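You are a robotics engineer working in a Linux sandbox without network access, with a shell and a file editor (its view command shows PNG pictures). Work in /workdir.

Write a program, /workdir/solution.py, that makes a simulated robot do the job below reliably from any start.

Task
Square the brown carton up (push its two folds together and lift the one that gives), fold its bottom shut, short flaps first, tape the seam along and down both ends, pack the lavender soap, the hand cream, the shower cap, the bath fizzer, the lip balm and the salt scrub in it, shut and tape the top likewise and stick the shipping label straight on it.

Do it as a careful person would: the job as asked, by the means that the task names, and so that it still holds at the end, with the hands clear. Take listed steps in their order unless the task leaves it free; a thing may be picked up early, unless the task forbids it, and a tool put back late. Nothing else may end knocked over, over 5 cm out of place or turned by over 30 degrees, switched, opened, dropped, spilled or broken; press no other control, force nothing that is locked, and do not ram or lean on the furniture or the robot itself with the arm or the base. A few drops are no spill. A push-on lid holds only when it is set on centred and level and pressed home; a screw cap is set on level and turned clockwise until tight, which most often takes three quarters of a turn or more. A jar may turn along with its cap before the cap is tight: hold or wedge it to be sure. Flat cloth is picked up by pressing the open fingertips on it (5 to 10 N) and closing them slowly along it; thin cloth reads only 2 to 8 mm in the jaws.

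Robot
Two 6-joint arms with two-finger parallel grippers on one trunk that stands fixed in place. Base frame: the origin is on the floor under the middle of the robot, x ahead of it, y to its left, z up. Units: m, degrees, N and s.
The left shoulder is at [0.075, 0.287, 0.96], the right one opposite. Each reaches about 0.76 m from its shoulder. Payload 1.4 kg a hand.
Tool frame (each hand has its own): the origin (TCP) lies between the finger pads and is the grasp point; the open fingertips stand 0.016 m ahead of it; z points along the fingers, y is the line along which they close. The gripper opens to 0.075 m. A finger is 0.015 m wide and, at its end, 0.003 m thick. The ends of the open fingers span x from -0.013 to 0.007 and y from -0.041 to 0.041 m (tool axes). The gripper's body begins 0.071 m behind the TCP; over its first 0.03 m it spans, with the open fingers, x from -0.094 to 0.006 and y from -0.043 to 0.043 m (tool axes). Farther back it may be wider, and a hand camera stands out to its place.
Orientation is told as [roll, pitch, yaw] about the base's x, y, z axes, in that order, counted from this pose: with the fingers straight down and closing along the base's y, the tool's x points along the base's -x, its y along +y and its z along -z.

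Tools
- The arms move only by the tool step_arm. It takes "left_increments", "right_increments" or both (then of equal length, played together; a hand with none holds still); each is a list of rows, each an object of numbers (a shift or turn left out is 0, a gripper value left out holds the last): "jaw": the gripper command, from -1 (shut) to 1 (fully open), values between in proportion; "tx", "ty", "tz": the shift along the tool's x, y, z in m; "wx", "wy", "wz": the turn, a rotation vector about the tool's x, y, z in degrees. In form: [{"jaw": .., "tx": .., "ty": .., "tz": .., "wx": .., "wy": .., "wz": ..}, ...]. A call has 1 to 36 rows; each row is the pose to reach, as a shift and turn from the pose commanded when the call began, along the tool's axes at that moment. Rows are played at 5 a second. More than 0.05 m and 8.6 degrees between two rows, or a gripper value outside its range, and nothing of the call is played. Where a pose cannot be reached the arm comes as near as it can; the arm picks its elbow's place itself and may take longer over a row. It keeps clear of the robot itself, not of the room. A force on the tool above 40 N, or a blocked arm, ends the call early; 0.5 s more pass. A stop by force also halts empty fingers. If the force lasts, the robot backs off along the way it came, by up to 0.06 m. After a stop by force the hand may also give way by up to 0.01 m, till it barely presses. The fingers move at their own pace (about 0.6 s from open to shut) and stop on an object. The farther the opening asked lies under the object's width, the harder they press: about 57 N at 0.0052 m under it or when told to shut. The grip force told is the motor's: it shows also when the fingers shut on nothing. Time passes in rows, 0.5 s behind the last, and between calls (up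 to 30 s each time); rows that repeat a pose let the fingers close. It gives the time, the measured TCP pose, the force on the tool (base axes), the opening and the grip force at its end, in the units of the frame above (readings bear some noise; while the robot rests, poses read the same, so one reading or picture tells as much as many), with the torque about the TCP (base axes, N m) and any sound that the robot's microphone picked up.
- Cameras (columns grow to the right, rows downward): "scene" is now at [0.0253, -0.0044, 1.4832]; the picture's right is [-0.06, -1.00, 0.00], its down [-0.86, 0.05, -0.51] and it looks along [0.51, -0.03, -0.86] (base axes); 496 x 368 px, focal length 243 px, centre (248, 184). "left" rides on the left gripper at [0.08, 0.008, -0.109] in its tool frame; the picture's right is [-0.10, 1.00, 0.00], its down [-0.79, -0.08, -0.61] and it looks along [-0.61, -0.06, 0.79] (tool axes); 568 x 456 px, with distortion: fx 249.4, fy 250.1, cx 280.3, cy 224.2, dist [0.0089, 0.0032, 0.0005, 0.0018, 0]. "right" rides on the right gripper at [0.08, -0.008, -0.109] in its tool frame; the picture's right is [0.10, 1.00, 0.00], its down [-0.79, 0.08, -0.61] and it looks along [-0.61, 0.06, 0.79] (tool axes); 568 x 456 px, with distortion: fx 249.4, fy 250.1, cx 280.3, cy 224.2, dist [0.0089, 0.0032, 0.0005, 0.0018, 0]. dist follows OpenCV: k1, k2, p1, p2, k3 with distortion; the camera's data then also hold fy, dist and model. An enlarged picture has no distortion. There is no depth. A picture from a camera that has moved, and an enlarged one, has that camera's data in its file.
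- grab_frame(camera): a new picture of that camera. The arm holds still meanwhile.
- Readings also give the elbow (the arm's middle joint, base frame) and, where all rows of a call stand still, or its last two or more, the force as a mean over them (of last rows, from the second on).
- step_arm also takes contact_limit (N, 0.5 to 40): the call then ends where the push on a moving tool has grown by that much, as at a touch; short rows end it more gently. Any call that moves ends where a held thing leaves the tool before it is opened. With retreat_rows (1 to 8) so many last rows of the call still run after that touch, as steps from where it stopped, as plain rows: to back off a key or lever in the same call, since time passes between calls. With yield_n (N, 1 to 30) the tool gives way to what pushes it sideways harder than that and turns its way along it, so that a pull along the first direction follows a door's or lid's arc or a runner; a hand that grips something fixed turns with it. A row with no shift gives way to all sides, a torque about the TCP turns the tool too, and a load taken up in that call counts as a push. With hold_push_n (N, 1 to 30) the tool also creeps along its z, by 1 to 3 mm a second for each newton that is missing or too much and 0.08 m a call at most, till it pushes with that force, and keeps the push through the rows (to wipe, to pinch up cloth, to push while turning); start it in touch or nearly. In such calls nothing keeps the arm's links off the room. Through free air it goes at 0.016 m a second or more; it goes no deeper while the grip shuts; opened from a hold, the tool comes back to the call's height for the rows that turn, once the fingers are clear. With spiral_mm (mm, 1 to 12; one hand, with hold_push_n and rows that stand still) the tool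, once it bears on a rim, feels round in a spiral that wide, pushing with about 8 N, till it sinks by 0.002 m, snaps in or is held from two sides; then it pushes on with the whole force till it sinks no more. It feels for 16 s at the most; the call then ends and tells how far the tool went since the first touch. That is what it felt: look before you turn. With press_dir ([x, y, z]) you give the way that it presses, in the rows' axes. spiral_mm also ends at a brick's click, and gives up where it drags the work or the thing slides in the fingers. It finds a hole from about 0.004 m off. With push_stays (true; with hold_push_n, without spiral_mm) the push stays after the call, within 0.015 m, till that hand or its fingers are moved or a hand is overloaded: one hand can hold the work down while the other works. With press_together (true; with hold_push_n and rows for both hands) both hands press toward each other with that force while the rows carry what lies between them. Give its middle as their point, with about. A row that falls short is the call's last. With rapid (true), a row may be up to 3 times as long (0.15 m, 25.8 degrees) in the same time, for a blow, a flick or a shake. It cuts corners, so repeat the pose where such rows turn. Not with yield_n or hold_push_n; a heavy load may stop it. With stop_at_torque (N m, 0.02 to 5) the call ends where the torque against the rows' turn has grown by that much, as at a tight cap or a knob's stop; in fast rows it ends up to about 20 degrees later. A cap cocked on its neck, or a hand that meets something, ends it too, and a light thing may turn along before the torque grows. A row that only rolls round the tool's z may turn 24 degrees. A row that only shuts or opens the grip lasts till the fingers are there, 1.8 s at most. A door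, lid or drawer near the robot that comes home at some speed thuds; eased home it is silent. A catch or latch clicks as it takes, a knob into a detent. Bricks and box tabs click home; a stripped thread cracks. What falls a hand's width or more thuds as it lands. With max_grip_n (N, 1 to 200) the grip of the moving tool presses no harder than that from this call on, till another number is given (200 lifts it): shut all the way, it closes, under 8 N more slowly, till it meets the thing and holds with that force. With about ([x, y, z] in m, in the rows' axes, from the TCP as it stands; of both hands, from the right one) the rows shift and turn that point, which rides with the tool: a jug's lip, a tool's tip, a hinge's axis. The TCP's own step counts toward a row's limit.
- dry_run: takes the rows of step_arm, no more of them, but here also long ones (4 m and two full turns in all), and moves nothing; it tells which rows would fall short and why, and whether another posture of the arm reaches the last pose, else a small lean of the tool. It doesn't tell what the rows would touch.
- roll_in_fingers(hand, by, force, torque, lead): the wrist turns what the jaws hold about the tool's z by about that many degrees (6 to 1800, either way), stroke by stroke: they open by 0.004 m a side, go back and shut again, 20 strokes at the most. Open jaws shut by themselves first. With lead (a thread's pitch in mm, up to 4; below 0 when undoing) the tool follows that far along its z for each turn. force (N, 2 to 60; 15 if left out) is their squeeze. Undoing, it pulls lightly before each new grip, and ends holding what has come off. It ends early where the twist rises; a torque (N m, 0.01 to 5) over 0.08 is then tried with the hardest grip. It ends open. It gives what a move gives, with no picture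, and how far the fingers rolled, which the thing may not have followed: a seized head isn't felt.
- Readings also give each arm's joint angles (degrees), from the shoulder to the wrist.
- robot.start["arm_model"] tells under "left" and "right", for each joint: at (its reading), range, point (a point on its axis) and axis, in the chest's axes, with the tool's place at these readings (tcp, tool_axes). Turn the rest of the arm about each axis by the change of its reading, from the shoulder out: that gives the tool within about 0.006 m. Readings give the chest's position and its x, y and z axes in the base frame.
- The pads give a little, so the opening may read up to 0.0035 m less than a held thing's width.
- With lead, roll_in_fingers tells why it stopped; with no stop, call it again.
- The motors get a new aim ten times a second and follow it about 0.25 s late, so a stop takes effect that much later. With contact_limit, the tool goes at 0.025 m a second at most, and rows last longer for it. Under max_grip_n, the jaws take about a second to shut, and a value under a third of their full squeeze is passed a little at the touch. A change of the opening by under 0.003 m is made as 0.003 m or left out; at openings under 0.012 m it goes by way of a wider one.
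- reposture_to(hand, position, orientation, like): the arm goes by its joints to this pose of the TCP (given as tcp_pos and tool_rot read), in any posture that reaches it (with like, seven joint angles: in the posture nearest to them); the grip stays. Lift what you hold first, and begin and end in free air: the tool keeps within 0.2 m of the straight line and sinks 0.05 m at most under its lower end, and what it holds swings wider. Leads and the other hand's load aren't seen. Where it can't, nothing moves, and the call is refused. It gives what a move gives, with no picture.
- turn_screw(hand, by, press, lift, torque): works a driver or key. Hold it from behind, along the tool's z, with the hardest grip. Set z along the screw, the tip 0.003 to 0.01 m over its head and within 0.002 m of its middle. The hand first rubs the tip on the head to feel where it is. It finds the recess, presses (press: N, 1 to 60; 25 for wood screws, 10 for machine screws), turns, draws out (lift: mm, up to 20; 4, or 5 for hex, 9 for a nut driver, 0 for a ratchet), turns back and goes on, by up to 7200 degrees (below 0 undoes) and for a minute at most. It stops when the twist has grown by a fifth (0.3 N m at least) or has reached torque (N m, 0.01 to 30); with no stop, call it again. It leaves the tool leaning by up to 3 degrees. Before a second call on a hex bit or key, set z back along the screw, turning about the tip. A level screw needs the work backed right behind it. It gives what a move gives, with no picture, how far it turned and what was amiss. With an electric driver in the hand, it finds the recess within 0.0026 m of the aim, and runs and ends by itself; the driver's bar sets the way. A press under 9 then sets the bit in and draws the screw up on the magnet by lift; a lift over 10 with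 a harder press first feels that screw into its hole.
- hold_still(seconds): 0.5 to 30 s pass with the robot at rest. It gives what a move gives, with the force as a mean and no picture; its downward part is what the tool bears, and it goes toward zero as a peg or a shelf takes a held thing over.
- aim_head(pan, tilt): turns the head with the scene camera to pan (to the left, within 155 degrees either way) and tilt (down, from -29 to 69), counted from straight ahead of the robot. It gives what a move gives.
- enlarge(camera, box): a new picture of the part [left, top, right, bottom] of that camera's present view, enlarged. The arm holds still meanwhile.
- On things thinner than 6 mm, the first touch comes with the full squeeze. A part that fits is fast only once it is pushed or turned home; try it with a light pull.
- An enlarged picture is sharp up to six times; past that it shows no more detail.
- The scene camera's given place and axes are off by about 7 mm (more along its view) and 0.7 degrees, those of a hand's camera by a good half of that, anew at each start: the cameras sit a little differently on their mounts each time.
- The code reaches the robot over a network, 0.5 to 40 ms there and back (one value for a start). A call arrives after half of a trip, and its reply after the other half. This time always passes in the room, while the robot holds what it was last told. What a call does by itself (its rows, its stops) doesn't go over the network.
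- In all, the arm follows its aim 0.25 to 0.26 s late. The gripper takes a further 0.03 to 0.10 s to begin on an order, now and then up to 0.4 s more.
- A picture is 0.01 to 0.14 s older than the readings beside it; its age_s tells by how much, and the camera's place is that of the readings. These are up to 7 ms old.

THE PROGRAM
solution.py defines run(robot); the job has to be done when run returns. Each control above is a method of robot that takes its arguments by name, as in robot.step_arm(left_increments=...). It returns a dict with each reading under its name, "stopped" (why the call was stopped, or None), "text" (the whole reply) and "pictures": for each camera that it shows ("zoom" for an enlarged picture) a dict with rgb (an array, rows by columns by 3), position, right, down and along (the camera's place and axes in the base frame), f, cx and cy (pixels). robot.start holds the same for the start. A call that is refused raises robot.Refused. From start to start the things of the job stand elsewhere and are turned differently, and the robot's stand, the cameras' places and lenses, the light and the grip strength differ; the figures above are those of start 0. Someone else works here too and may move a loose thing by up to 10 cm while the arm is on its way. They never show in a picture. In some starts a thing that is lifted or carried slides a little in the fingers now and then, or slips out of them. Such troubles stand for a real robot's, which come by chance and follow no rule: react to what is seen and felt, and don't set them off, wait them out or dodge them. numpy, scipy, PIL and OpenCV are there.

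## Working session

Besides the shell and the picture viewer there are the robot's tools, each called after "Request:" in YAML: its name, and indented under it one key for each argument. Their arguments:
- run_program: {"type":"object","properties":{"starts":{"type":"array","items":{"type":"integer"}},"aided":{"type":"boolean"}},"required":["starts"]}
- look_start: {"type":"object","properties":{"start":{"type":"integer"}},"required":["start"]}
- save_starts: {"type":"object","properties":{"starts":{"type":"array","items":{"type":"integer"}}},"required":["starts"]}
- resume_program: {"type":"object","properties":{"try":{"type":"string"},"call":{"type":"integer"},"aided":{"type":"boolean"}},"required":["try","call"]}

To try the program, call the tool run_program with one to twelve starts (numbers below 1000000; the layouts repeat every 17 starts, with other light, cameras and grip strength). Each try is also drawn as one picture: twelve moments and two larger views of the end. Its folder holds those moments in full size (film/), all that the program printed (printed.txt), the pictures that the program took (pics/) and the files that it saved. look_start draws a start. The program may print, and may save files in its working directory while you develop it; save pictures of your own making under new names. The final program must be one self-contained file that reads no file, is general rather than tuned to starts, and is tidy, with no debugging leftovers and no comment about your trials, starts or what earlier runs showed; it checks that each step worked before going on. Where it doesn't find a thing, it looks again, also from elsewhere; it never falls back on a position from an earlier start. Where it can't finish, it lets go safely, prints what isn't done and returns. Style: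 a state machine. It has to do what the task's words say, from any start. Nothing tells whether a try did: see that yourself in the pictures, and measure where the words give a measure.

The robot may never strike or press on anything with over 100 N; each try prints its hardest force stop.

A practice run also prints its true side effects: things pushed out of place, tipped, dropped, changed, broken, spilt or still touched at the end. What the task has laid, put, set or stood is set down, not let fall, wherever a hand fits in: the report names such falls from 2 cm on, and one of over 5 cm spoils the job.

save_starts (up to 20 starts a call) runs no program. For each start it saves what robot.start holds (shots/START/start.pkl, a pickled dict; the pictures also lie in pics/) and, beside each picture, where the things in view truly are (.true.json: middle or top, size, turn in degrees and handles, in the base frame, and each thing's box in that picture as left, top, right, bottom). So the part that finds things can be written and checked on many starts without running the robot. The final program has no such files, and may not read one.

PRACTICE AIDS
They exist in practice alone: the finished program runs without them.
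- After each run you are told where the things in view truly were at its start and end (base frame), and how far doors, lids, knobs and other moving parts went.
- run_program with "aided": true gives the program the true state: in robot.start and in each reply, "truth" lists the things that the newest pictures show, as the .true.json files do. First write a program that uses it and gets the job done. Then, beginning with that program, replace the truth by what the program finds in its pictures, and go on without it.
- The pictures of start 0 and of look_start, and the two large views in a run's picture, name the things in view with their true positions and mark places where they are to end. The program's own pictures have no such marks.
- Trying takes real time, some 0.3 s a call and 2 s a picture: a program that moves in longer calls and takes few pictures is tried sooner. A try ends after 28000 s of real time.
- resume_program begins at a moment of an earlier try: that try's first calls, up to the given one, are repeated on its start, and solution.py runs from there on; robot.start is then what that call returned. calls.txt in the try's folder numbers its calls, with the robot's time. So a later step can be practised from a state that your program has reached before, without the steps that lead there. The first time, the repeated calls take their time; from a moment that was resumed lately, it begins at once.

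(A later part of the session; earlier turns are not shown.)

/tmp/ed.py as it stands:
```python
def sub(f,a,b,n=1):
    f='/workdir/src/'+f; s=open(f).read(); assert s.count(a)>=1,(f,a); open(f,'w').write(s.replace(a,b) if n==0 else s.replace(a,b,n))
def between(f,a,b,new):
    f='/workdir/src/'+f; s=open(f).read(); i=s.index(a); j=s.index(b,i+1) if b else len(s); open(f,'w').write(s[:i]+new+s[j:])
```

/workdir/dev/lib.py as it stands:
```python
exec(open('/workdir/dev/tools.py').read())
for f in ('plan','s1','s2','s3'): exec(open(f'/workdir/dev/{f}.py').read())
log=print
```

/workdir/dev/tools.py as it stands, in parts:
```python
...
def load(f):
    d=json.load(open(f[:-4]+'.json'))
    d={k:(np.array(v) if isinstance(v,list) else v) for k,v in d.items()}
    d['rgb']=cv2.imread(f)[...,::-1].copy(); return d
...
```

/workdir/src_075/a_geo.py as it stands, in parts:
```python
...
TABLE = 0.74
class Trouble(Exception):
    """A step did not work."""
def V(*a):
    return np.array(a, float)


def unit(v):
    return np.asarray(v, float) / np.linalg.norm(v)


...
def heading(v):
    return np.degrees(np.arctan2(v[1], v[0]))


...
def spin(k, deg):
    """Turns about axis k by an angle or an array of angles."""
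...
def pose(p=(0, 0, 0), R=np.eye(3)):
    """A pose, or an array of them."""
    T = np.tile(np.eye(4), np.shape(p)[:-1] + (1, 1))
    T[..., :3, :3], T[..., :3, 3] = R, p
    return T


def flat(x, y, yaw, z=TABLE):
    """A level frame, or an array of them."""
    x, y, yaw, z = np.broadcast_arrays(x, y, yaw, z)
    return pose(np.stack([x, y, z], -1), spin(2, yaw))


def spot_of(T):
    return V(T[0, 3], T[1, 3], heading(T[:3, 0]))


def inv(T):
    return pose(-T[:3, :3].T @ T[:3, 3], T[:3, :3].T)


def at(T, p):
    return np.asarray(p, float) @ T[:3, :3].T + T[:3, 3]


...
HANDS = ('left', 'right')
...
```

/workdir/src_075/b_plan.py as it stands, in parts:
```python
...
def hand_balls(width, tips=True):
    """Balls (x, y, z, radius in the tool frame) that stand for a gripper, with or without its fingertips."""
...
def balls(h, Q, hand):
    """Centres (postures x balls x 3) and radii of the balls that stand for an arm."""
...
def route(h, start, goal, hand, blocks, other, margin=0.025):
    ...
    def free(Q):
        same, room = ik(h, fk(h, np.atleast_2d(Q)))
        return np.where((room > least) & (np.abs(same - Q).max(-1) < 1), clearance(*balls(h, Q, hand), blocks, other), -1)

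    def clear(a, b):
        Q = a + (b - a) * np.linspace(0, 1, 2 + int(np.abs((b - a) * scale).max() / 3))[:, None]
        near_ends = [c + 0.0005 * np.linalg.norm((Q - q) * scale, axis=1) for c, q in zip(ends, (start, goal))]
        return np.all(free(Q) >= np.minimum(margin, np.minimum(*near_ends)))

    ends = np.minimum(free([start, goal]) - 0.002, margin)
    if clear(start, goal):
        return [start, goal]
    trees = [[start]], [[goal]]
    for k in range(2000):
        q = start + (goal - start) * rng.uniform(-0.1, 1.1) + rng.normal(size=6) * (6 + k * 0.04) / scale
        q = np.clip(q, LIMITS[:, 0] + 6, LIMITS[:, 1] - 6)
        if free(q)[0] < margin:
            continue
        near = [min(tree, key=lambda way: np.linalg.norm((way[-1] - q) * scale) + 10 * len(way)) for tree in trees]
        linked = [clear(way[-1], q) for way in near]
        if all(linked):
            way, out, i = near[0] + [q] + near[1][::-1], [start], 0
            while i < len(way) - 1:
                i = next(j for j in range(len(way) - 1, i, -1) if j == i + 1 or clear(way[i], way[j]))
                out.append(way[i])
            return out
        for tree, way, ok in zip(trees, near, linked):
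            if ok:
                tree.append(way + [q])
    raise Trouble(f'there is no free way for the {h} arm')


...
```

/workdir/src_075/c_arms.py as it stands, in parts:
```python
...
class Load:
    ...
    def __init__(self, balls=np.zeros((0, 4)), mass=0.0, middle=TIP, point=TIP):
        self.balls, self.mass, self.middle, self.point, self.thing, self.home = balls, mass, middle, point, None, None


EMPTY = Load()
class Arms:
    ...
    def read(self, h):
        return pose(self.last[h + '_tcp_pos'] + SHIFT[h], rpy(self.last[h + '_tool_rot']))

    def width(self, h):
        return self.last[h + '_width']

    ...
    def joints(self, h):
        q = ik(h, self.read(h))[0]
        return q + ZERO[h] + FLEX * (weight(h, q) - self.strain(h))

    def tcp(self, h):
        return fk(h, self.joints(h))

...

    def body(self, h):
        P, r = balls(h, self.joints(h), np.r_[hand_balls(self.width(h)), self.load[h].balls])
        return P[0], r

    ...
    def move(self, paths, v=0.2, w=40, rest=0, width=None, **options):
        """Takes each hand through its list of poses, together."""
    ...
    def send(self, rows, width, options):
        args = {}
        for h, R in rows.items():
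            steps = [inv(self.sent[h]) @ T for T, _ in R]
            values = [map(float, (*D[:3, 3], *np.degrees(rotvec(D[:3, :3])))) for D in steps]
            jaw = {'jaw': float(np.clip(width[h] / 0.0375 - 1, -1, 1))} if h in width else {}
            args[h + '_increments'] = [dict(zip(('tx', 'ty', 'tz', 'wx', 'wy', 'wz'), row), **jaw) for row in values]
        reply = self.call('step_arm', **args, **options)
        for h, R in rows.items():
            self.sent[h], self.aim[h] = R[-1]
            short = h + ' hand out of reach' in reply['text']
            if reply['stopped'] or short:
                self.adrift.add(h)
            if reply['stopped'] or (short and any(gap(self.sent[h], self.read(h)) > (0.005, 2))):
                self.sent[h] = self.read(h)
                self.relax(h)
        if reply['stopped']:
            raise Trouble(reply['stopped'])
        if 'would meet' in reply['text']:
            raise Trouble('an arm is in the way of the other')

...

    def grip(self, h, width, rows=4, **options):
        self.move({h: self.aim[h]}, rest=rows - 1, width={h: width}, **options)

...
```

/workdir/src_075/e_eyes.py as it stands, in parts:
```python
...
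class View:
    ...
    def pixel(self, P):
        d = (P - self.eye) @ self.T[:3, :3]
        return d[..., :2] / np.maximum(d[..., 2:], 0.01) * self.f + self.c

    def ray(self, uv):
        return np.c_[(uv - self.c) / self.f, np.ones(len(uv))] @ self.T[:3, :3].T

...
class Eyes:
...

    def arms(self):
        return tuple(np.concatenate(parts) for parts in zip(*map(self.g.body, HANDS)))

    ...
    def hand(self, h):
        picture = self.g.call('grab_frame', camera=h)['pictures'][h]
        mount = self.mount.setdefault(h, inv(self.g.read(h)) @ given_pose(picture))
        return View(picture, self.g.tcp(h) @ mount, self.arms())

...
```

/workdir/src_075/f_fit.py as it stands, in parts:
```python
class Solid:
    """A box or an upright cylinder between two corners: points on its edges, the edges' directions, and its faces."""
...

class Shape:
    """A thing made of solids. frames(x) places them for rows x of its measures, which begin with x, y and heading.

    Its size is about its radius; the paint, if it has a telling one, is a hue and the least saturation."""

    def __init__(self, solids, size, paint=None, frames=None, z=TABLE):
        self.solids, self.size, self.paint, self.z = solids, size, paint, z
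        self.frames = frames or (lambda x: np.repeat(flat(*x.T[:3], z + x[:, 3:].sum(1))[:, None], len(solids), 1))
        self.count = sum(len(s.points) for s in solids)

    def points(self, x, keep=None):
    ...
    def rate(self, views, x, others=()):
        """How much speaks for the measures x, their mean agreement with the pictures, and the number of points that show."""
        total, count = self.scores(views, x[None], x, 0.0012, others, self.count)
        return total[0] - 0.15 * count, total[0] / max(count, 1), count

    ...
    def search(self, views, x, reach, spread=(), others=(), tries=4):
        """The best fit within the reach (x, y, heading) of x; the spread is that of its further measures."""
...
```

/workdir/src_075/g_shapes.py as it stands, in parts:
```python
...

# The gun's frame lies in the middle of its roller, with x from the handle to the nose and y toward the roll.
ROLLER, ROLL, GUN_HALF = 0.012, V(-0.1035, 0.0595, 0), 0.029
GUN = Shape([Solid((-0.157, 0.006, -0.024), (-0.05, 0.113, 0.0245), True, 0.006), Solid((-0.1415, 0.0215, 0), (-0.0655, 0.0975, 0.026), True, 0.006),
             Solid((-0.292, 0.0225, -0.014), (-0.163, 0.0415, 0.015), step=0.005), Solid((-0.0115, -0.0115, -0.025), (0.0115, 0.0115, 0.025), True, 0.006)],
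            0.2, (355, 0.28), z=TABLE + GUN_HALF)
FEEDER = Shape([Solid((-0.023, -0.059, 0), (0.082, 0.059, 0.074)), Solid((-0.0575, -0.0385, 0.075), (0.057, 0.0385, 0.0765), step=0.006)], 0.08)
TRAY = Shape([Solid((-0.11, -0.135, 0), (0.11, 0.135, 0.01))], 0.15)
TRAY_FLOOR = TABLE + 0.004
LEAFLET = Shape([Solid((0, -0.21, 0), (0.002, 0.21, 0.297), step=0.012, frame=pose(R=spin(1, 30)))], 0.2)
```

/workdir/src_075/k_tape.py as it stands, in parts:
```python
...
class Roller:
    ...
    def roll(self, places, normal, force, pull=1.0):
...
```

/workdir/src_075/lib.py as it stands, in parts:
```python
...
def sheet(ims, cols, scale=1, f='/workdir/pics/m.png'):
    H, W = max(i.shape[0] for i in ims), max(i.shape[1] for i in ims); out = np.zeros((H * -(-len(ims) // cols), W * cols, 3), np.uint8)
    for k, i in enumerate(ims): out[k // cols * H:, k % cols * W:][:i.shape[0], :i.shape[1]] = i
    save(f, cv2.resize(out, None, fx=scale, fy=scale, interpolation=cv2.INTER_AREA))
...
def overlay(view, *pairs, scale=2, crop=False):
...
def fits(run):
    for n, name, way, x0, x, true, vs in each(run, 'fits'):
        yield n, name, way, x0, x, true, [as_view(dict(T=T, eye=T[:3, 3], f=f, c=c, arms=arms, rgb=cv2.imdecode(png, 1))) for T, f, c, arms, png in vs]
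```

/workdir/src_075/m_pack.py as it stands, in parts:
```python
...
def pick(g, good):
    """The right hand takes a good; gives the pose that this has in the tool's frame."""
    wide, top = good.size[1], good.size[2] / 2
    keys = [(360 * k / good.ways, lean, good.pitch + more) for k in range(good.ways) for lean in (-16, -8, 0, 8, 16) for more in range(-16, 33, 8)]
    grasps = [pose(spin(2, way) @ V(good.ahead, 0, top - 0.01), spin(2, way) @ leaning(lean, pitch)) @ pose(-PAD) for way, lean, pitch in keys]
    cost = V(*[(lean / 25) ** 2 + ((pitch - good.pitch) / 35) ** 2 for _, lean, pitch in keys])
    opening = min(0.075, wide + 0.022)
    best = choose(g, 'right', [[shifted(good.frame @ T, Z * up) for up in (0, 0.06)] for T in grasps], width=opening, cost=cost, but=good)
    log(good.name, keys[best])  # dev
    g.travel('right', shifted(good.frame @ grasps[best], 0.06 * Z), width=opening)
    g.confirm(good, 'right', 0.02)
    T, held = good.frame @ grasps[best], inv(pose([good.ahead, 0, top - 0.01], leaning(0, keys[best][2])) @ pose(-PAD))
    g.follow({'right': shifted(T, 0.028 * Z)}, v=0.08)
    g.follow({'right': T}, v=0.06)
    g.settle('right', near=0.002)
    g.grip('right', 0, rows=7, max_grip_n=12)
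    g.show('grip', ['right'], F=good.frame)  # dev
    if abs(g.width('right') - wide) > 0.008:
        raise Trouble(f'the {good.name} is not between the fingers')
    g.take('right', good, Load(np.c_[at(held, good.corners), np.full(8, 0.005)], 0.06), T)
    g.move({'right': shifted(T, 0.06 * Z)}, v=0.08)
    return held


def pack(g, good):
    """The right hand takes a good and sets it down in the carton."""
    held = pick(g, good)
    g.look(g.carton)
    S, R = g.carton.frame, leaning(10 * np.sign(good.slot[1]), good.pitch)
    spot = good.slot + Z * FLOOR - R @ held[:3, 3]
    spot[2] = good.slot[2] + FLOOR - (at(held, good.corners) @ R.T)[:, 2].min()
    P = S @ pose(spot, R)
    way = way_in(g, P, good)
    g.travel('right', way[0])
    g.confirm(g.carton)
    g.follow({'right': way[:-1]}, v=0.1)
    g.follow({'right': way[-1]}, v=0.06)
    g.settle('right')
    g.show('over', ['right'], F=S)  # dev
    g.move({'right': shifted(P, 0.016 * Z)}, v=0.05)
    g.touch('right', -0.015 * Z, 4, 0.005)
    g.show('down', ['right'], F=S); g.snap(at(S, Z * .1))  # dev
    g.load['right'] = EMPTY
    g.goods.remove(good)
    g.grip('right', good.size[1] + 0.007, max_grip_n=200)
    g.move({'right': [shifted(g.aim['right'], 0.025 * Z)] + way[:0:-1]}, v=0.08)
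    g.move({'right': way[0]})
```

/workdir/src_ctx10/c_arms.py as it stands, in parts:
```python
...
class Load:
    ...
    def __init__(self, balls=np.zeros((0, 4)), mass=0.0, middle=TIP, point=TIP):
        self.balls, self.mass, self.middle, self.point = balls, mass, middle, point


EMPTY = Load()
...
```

```bash
cd /workdir; cat src/lib.py | head -70; cat dev/ed.py; ls /tmp/ed.py; ls runs | tail -12
```

```text
import glob, json
for f in sorted(glob.glob('/workdir/src/[a-z]_*.py')) + ['/workdir/src/dev_rig.py']: exec(open(f).read())
exec(open('/workdir/dev/tools.py').read().split('\n', 1)[1])
log = print
def as_view(d):
    v = View.__new__(View); v.__dict__.update(d); v.nearest = None; v.tints = {}; return v
def cal(run):
    views, shots, mount = pickle.load(open(f'/workdir/runs/{run}/cal.pkl', 'rb')); return [as_view(v) for v in views], shots, mount
def sheet(ims, cols, scale=1, f='/workdir/pics/m.png'):
    H, W = max(i.shape[0] for i in ims), max(i.shape[1] for i in ims); out = np.zeros((H * -(-len(ims) // cols), W * cols, 3), np.uint8)
    for k, i in enumerate(ims): out[k // cols * H:, k % cols * W:][:i.shape[0], :i.shape[1]] = i
    save(f, cv2.resize(out, None, fx=scale, fy=scale, interpolation=cv2.INTER_AREA))
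class FakeG:
    def correct(self, h, shift, zero): SHIFT[h] += shift; ZERO[h] += zero
def recal(run):
    for h in HANDS: SHIFT[h] *= 0; ZERO[h] *= 0
    views, shots, mount = cal(run); e = Eyes.__new__(Eyes); e.g = FakeG(); e.mount = mount; e.whole = as_view(views[0].__dict__); e.solve(views, shots)
    for v, T in zip(views, [e.whole.T] * 4 + [fk(h, q + ZERO[h]) @ e.mount[h] for h, q in shots]): v.T, v.eye = T, T[:3, 3]
    e.views = views; return e
def six(D): return f'{(D[:3,3]*1000).round(1)} {np.degrees(rotvec(D[:3,:3])).round(2)}'
def gauge(views,T):
    tr=truths(T); items=[]; names=[n for n in ('gun','carton','tray','feeder') if n in tr]
    for v in views:
        for n in names:
            shape,y=tr[n]; k=shape.visible(v,y,[tr[m] for m in names if m!=n]); k[::2]=False
            if k.sum()>20: items.append((v,*[a[0] for a in shape.points(y[None],k)]))
    rng=np.random.default_rng(0); g=np.zeros(6); w=V(*[.006]*3,*[.012]*3); C=pose([.45,.1,.75])
    for blur in np.geomspace(.01,.001,14):
        rows=g+w*rng.normal(size=(250,6)); G=np.array([C@nudge(r)@inv(C) for r in rows]); RT=G[:,:3,:3].transpose(0,2,1)
        tot=sum(v.match(p@RT+G[:,None,:3,3],d@RT,blur).sum(1) for v,p,d in items); b=rows[np.argsort(-tot)[:20]]; g,w=b.mean(0),.7*b.std(0)+.4*w
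    return C@nudge(g)@inv(C),six(nudge(g)),(tot.max()/sum(len(p) for _,p,_ in items)).round(2)

def survey(run):
    views, truth, head, mount, zero = pickle.load(open(f'/workdir/runs/{run}/survey.pkl', 'rb')); return [as_view(v) for v in views], truth
def overlay(view, *pairs, scale=2, crop=False):
    im = cv2.resize(view.rgb, None, fx=scale, fy=scale, interpolation=cv2.INTER_CUBIC); allp = []
    for shape, x in pairs:
        seen = shape.visible(view, V(*x)); P, D = shape.points(V(*x)[None], seen)
        if not seen.any(): continue
        for p, m in zip((view.pixel(P[0]) + .5) * scale - .5, view.match(P, D, 0)[0]):
            cv2.circle(im, tuple((p * 8).round().astype(int)), 9, (0, 255, 0) if m > .3 else (255, 0, 255), -1, cv2.LINE_AA, 3); allp.append(p)
    if crop and allp:
        lo, hi = np.maximum(np.min(allp, 0) - 25, 0).astype(int), (np.max(allp, 0) + 25).astype(int); im = im[lo[1]:hi[1], lo[0]:hi[0]]
    return np.ascontiguousarray(im)
def survey2(run):
    vs, T, hs, G, c = pickle.load(open(f'/workdir/runs/{run}/survey2.pkl', 'rb')); return [as_view(v) for v in vs], T, [as_view(v) for v in hs], G
def best_views(views, shape, x, n):
    return sorted(views, key=lambda v: -shape.visible(v, x).sum() / np.linalg.norm(v.eye - V(*x[:2], TABLE)))[:n]
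HEAD11 = nudge(np.r_[V(10.7, -9, 15.7) / 1000, np.radians([-.73, .52, -.14])])
def old_views(run):
    tr = [(n, T) for n, k, T in each(run, 'truth') if k == 'enlarge']; fs = sorted(glob.glob(f'/workdir/runs/{run}/pics/*zoom.png'))[-len(tr):]
    st = {d['n']: d for d in each(run, 'states')} if os.path.exists(f'/workdir/runs/{run}/states.pkl') else {}
    for (n, T), f in zip(tr, fs):
        pic = load(f); arms = np.zeros((0, 3)), np.zeros(0)
        if n - 1 in st: arms = [np.concatenate(p) for p in zip(*[swept(h, [shifted(st[n - 1]['aim'][h], V(.01, -.002, .004))], hand_balls(.03)) for h in HANDS])]
        yield n, View(pic, given_pose(pic) @ HEAD11, arms), T
def fits(run):
    for n, name, way, x0, x, true, vs in each(run, 'fits'):
        yield n, name, way, x0, x, true, [as_view(dict(T=T, eye=T[:3, 3], f=f, c=c, arms=arms, rgb=cv2.imdecode(png, 1))) for T, f, c, arms, png in vs]
def sub(f,a,b,n=1):
    f='/workdir/src/'+f; s=open(f).read(); assert s.count(a)>=1,(f,a); open(f,'w').write(s.replace(a,b) if n==0 else s.replace(a,b,n))
def between(f,a,b,new):
    f='/workdir/src/'+f; s=open(f).read(); i=s.index(a); j=s.index(b,i+1) if b else len(s); open(f,'w').write(s[:i]+new+s[j:])
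/tmp/ed.py
073_start1
073_start11
073_start8
073_start9
074_start1
074_start11
074_start8
074_start9
075_start10
075_start11
075_start5
075_start6
```

```bash
cd /workdir/src; grep -n -i "left the\|held thing" ../runs/075_start6/log.txt ../runs/075_start6/printed.txt | head -5; cat > /tmp/v.py <<'E'
exec(open('/workdir/src/lib.py').read())
ims=[]
for n,name,way,x0,x,true,vs in fits('075_start6'):
    if n in (343,348,352) or (name=='tape gun' and n>300 and n<360):
        print(n,name,len(vs),true)
        if name=='tape gun': ims+= [v.rgb for v in vs]
seen=[];out=[]
for i in ims:
    if not any(i.shape==j.shape and (i==j).all() for j in out): out.append(i)
print(len(out)); sheet(out[:9],3,1)
E
python3 /tmp/v.py
```

```text
../runs/075_start6/log.txt:155:   call 326 | stopped in row 19 (left hand): the held thing left the tool; the commanded pose is now the measured one
../runs/075_start6/log.txt:156:TROUBLE tape stopped in row 19 (left hand): the held thing left the tool; the commanded pose is now the measured one
../runs/075_start6/printed.txt:1:Trouble with taping the seam: stopped in row 19 (left hand): the held thing left the tool; the commanded pose is now the measured one
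321 tape gun 1 [  0.5309   0.2922 -55.    ]
342 tape gun 1 None
343 tape gun 2 None
344 tape gun 1 None
345 tape gun 1 None
348 tape gun 2 [  0.4862   0.2706 137.    ]
349 tape gun 2 None
352 tape gun 3 [  0.4862   0.2706 137.    ]
353 tape gun 3 None
9
```

View /workdir/pics/m.png

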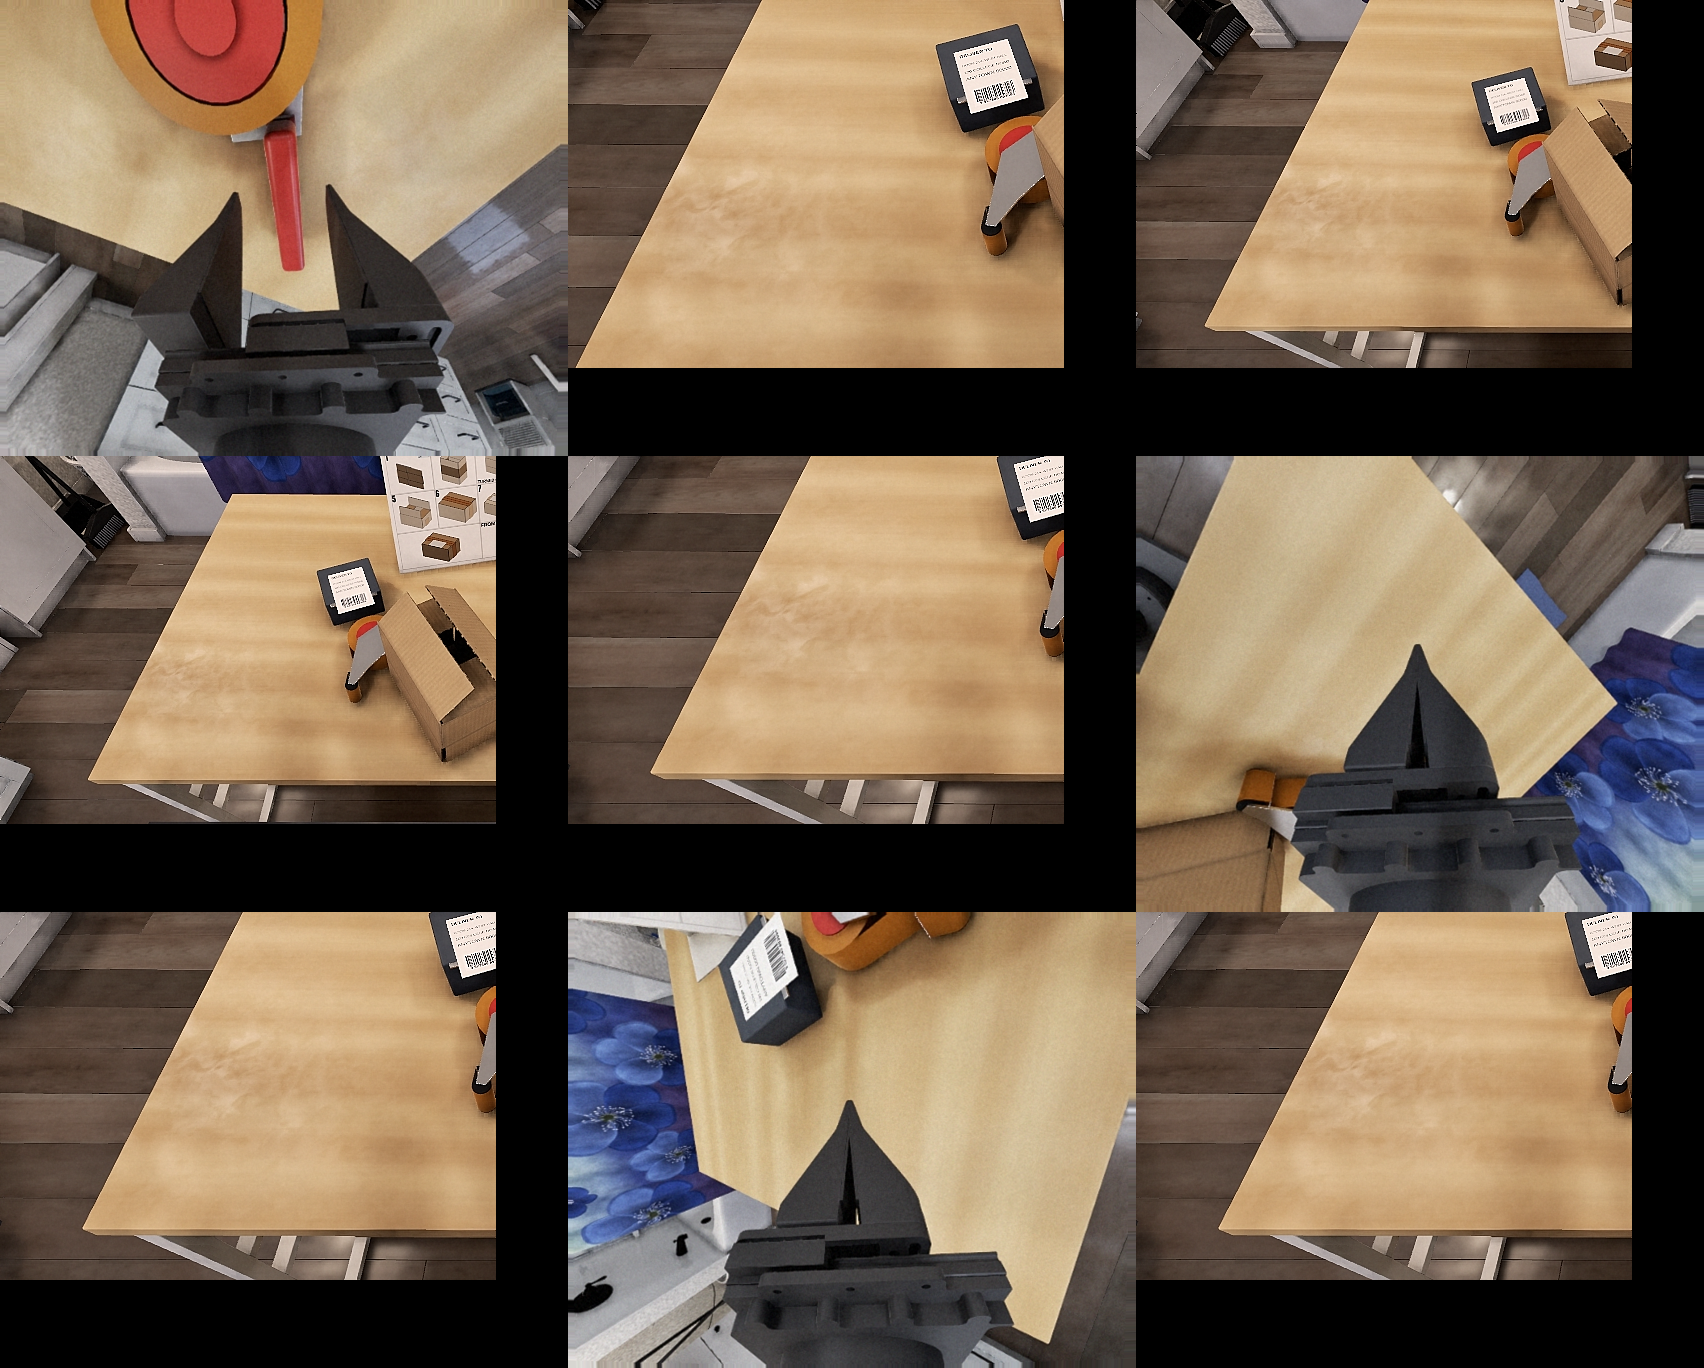

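```bash
cd /workdir/src; cat > /tmp/v.py <<'E'
exec(open('/workdir/src/lib.py').read())
for n,name,way,x0,x,true,vs in fits('075_start6'):
    if n==342: v=vs[0]
    if n==321: hv=vs[0]; hx=x
OV=Shape([GUN.solids[0],GUN.solids[3]],0.2,frames=lambda x: np.repeat((flat(*x.T[:3],TABLE+GUN_HALF)@pose(R=spin(0,180))@pose(-ROLL))[:,None],2,1))
x=OV.search([v],V(.52,.2,137),(.04,.04,10)); print(x, OV.rate([v],x))
F=OV.frames(x[None])[0,0]; print(spot_of(F))
def rect(v,F,z):
    X_,Y_=np.meshgrid(np.arange(-.2,.04,.0005),np.arange(.13,-.04,-.0005))
    uv=v.pixel(at(F,np.stack([X_,Y_,0*X_+z],-1))).astype(np.float32); im=cv2.remap(v.rgb,uv[...,0],uv[...,1],cv2.INTER_CUBIC)
    for a in np.arange(-.2,.04,.02): cv2.line(im,(int((a+.2)/.0005),0),(int((a+.2)/.0005),400),(0,0,255) if abs(a)>1e-6 else (0,255,0),1)
    for a in np.arange(-.04,.13,.02): cv2.line(im,(0,int((.13-a)/.0005)),(500,int((.13-a)/.0005)),(0,0,255) if abs(a)>1e-6 else (0,255,0),1)
    return im
sheet([rect(v,F,-.029),overlay(v,(OV,x),scale=3,crop=True)],2,1)
E
python3 /tmp/v.py
```

```text
[  0.5329   0.1697 136.4297] (np.float64(31.237569033100783), np.float64(0.4720367941556782), np.int64(97))
[  0.4169   0.1979 136.4297]
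```

View /workdir/pics/m.png

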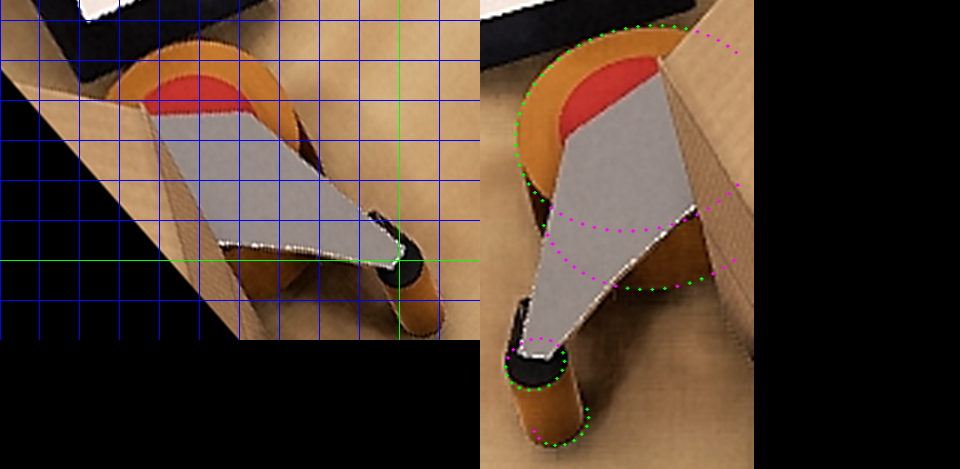

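```bash
cd /workdir/src; cat > /tmp/v.py <<'E'
exec(open('/workdir/src/lib.py').read())
for n,name,way,x0,x,true,vs in fits('075_start6'):
    if n==321: hv=vs[0]; hx=x
F=GUN.frames(hx[None])[0,0]
r=hv.ray(np.array([[232,139.],[302,138],[303,90],[232,130]])); P=hv.eye+r*((TABLE+.003-hv.eye[2])/r[:,2:]); print(at(inv(F),P))
E
python3 /tmp/v.py
cat > /tmp/e1.py <<'E'
exec(open('/tmp/ed.py').read())
# ---- route tightening
sub('b_plan.py','''    ends = np.minimum(free([start, goal]) - 0.002, margin)
''','''    def tighten(way):
        """Draws each joint of each posture on the way as far toward the straight line as stays clear."""
        for i, j in [(i, j) for i in range(1, len(way) - 1) for j in range(6)] * 2:
            a, q, b = way[i - 1:i + 2]
            before, after = (np.linalg.norm(d * scale) for d in (q - a, b - q))
            slack = (a + (b - a) * before / (before + after) - q) * (np.arange(6) == j)
            way[i] = next((p for p in (q + slack, q + slack / 2, q + slack / 4) if abs(slack[j]) > 2 and clear(a, p) and clear(p, b)), q)
        return way

    ends = np.minimum(free([start, goal]) - 0.002, margin)
''')
sub('b_plan.py','''                out.append(way[i])
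            return out''','''                out.append(way[i])
            return tighten(out)''')
# ---- arms
sub('c_arms.py','''        self.balls, self.mass, self.middle, self.point, self.thing, self.home = balls, mass, middle, point, None, None
''','''        self.balls, self.mass, self.middle, self.point = balls, mass, middle, point
        self.thing, self.width, self.home = None, 0.0, None     # the thing, the jaws' opening on it, the tool's pose to set it down
''')
sub('c_arms.py','''    def correct(self, h''','''    def lose(self, h):
        """Notes that what a hand held has slipped from it."""
        self.load[h] = EMPTY

    def correct(self, h''')
sub('c_arms.py','''    def body(self, h):
        P, r = balls(h, self.joints(h), np.r_[hand_balls(self.width(h)), self.load[h].balls])
''','''    def body(self, h, loaded=True):
        P, r = balls(h, self.joints(h), np.r_[hand_balls(self.width(h)), (self.load[h] if loaded else EMPTY).balls])
''')
sub('c_arms.py','''        if reply['stopped']:
            raise Trouble(reply['stopped'])
''','''        for h, load in self.load.items():
            if self.width(h) < load.width - 0.008 or load is not EMPTY and f'({h} hand): the held thing left' in reply['text']:
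                self.lose(h)
                raise Trouble(f'something has slipped from the {h} hand')
        if reply['stopped']:
            raise Trouble(reply['stopped'])
''')
sub('c_arms.py','''    def grip(self, h, width, rows=4, **options):
        self.move({h: self.aim[h]}, rest=rows - 1, width={h: width}, **options)''','''    def grip(self, h, width, rows=4, force=200):
        self.move({h: self.aim[h]}, rest=rows - 1, width={h: width}, max_grip_n=force)''')
sub('m_pack.py','max_grip_n=12','force=12'); sub('m_pack.py',', max_grip_n=200','')
# ---- eyes
sub('e_eyes.py','''    def arms(self):
        return tuple(np.concatenate(parts) for parts in zip(*map(self.g.body, HANDS)))''','''    def arms(self, bare=None):
        return tuple(np.concatenate(parts) for parts in zip(*[self.g.body(h, h != bare) for h in HANDS]))''')
sub('e_eyes.py','self.g.tcp(h) @ mount, self.arms())','self.g.tcp(h) @ mount, self.arms(h))')
# ---- shapes
sub('f_fit.py','''class Shape:''','''class Plate(Solid):
    """A level sheet with a convex outline, given anticlockwise."""

    def __init__(self, outline, low, high):
        A = np.c_[outline, np.full(len(outline), low)]
        B = np.roll(A, -1, 0)
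        runs = [np.linspace(a, b, 2 + int(np.linalg.norm(b - a) / 0.005))[1:-1] for a, b in zip(A, B)]
        along, self.box = np.array([unit(d) for d in B - A]), (np.eye(4), A.min(0), (*A.max(0)[:2], high))
        self.points, self.along = np.concatenate(runs), np.repeat(along, [len(run) for run in runs], 0)
        self.normals = np.r_[np.cross(along, Z), [Z, -Z]]
        self.offsets = np.r_[(self.normals[:-2] * A).sum(1), high, -low] - 0.0006


class Shape:''')
sub('f_fit.py','''    """A thing made of solids. frames(x) places them for rows x of its measures, which begin with x, y and heading.
''','''    """A thing made of solids. Its measures begin with x, y and heading; frames(x) places the solids for rows x of them,
    unless they stand together in the frame that lies at base from there.
''')
sub('f_fit.py','''    def __init__(self, solids, size, paint=None, frames=None, z=TABLE):
        self.solids, self.size, self.paint, self.z = solids, size, paint, z
        self.frames = frames or (lambda x: np.repeat(flat(*x.T[:3], z + x[:, 3:].sum(1))[:, None], len(solids), 1))
''','''    def __init__(self, solids, size, paint=None, frames=None, base=np.eye(4)):
        self.solids, self.size, self.paint = solids, size, paint
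        self.frames = frames or (lambda x: np.repeat((flat(*x.T[:3], TABLE + x[:, 3:].sum(1)) @ base)[:, None], len(solids), 1))
''')
between('g_shapes.py',"# The gun's frame","FEEDER =",'''# The gun's frame lies in the middle of its roller, with x from the handle to the nose and y toward the roll; its measures
# tell where the roll is. It is kept on its side plate, and may come to lie with that up.
ROLLER, ROLL, GUN_HALF = 0.012, V(-0.1035, 0.0595, 0), 0.029
GUN_PARTS = [Solid((-0.157, 0.006, -0.024), (-0.05, 0.113, 0.0245), True, 0.006), Solid((-0.1415, 0.0215, -0.026), (-0.0655, 0.0975, 0.026), True, 0.006),
             Solid((-0.292, 0.0225, -0.014), (-0.163, 0.0415, 0.015), step=0.005), Solid((-0.0115, -0.0115, -0.025), (0.0115, 0.0115, 0.025), True, 0.006)]
SIDE_PLATE = Plate([(0.002, 0.005), (-0.075, 0.074), (-0.17, 0.072), (-0.17, 0.02), (-0.003, -0.004)], -GUN_HALF, -0.026)
GUN = Shape(GUN_PARTS, 0.2, (355, 0.28), base=pose(GUN_HALF * Z - ROLL))
GUN_OVER = Shape(GUN_PARTS + [SIDE_PLATE], 0.2, base=pose(GUN_HALF * Z, spin(0, 180)) @ pose(-ROLL))
''')
sub('g_shapes.py','TRAY_FLOOR = TABLE + 0.004','TRAY_FLOOR = 0.004')
E
python3 /tmp/e1.py; grep -n "\.z\b" *.py | head
```

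```text
[[-0.1766  0.0722 -0.026 ]
 [-0.1811  0.0155 -0.026 ]
 [-0.1465  0.0132 -0.026 ]
 [-0.1696  0.0707 -0.026 ]]
```

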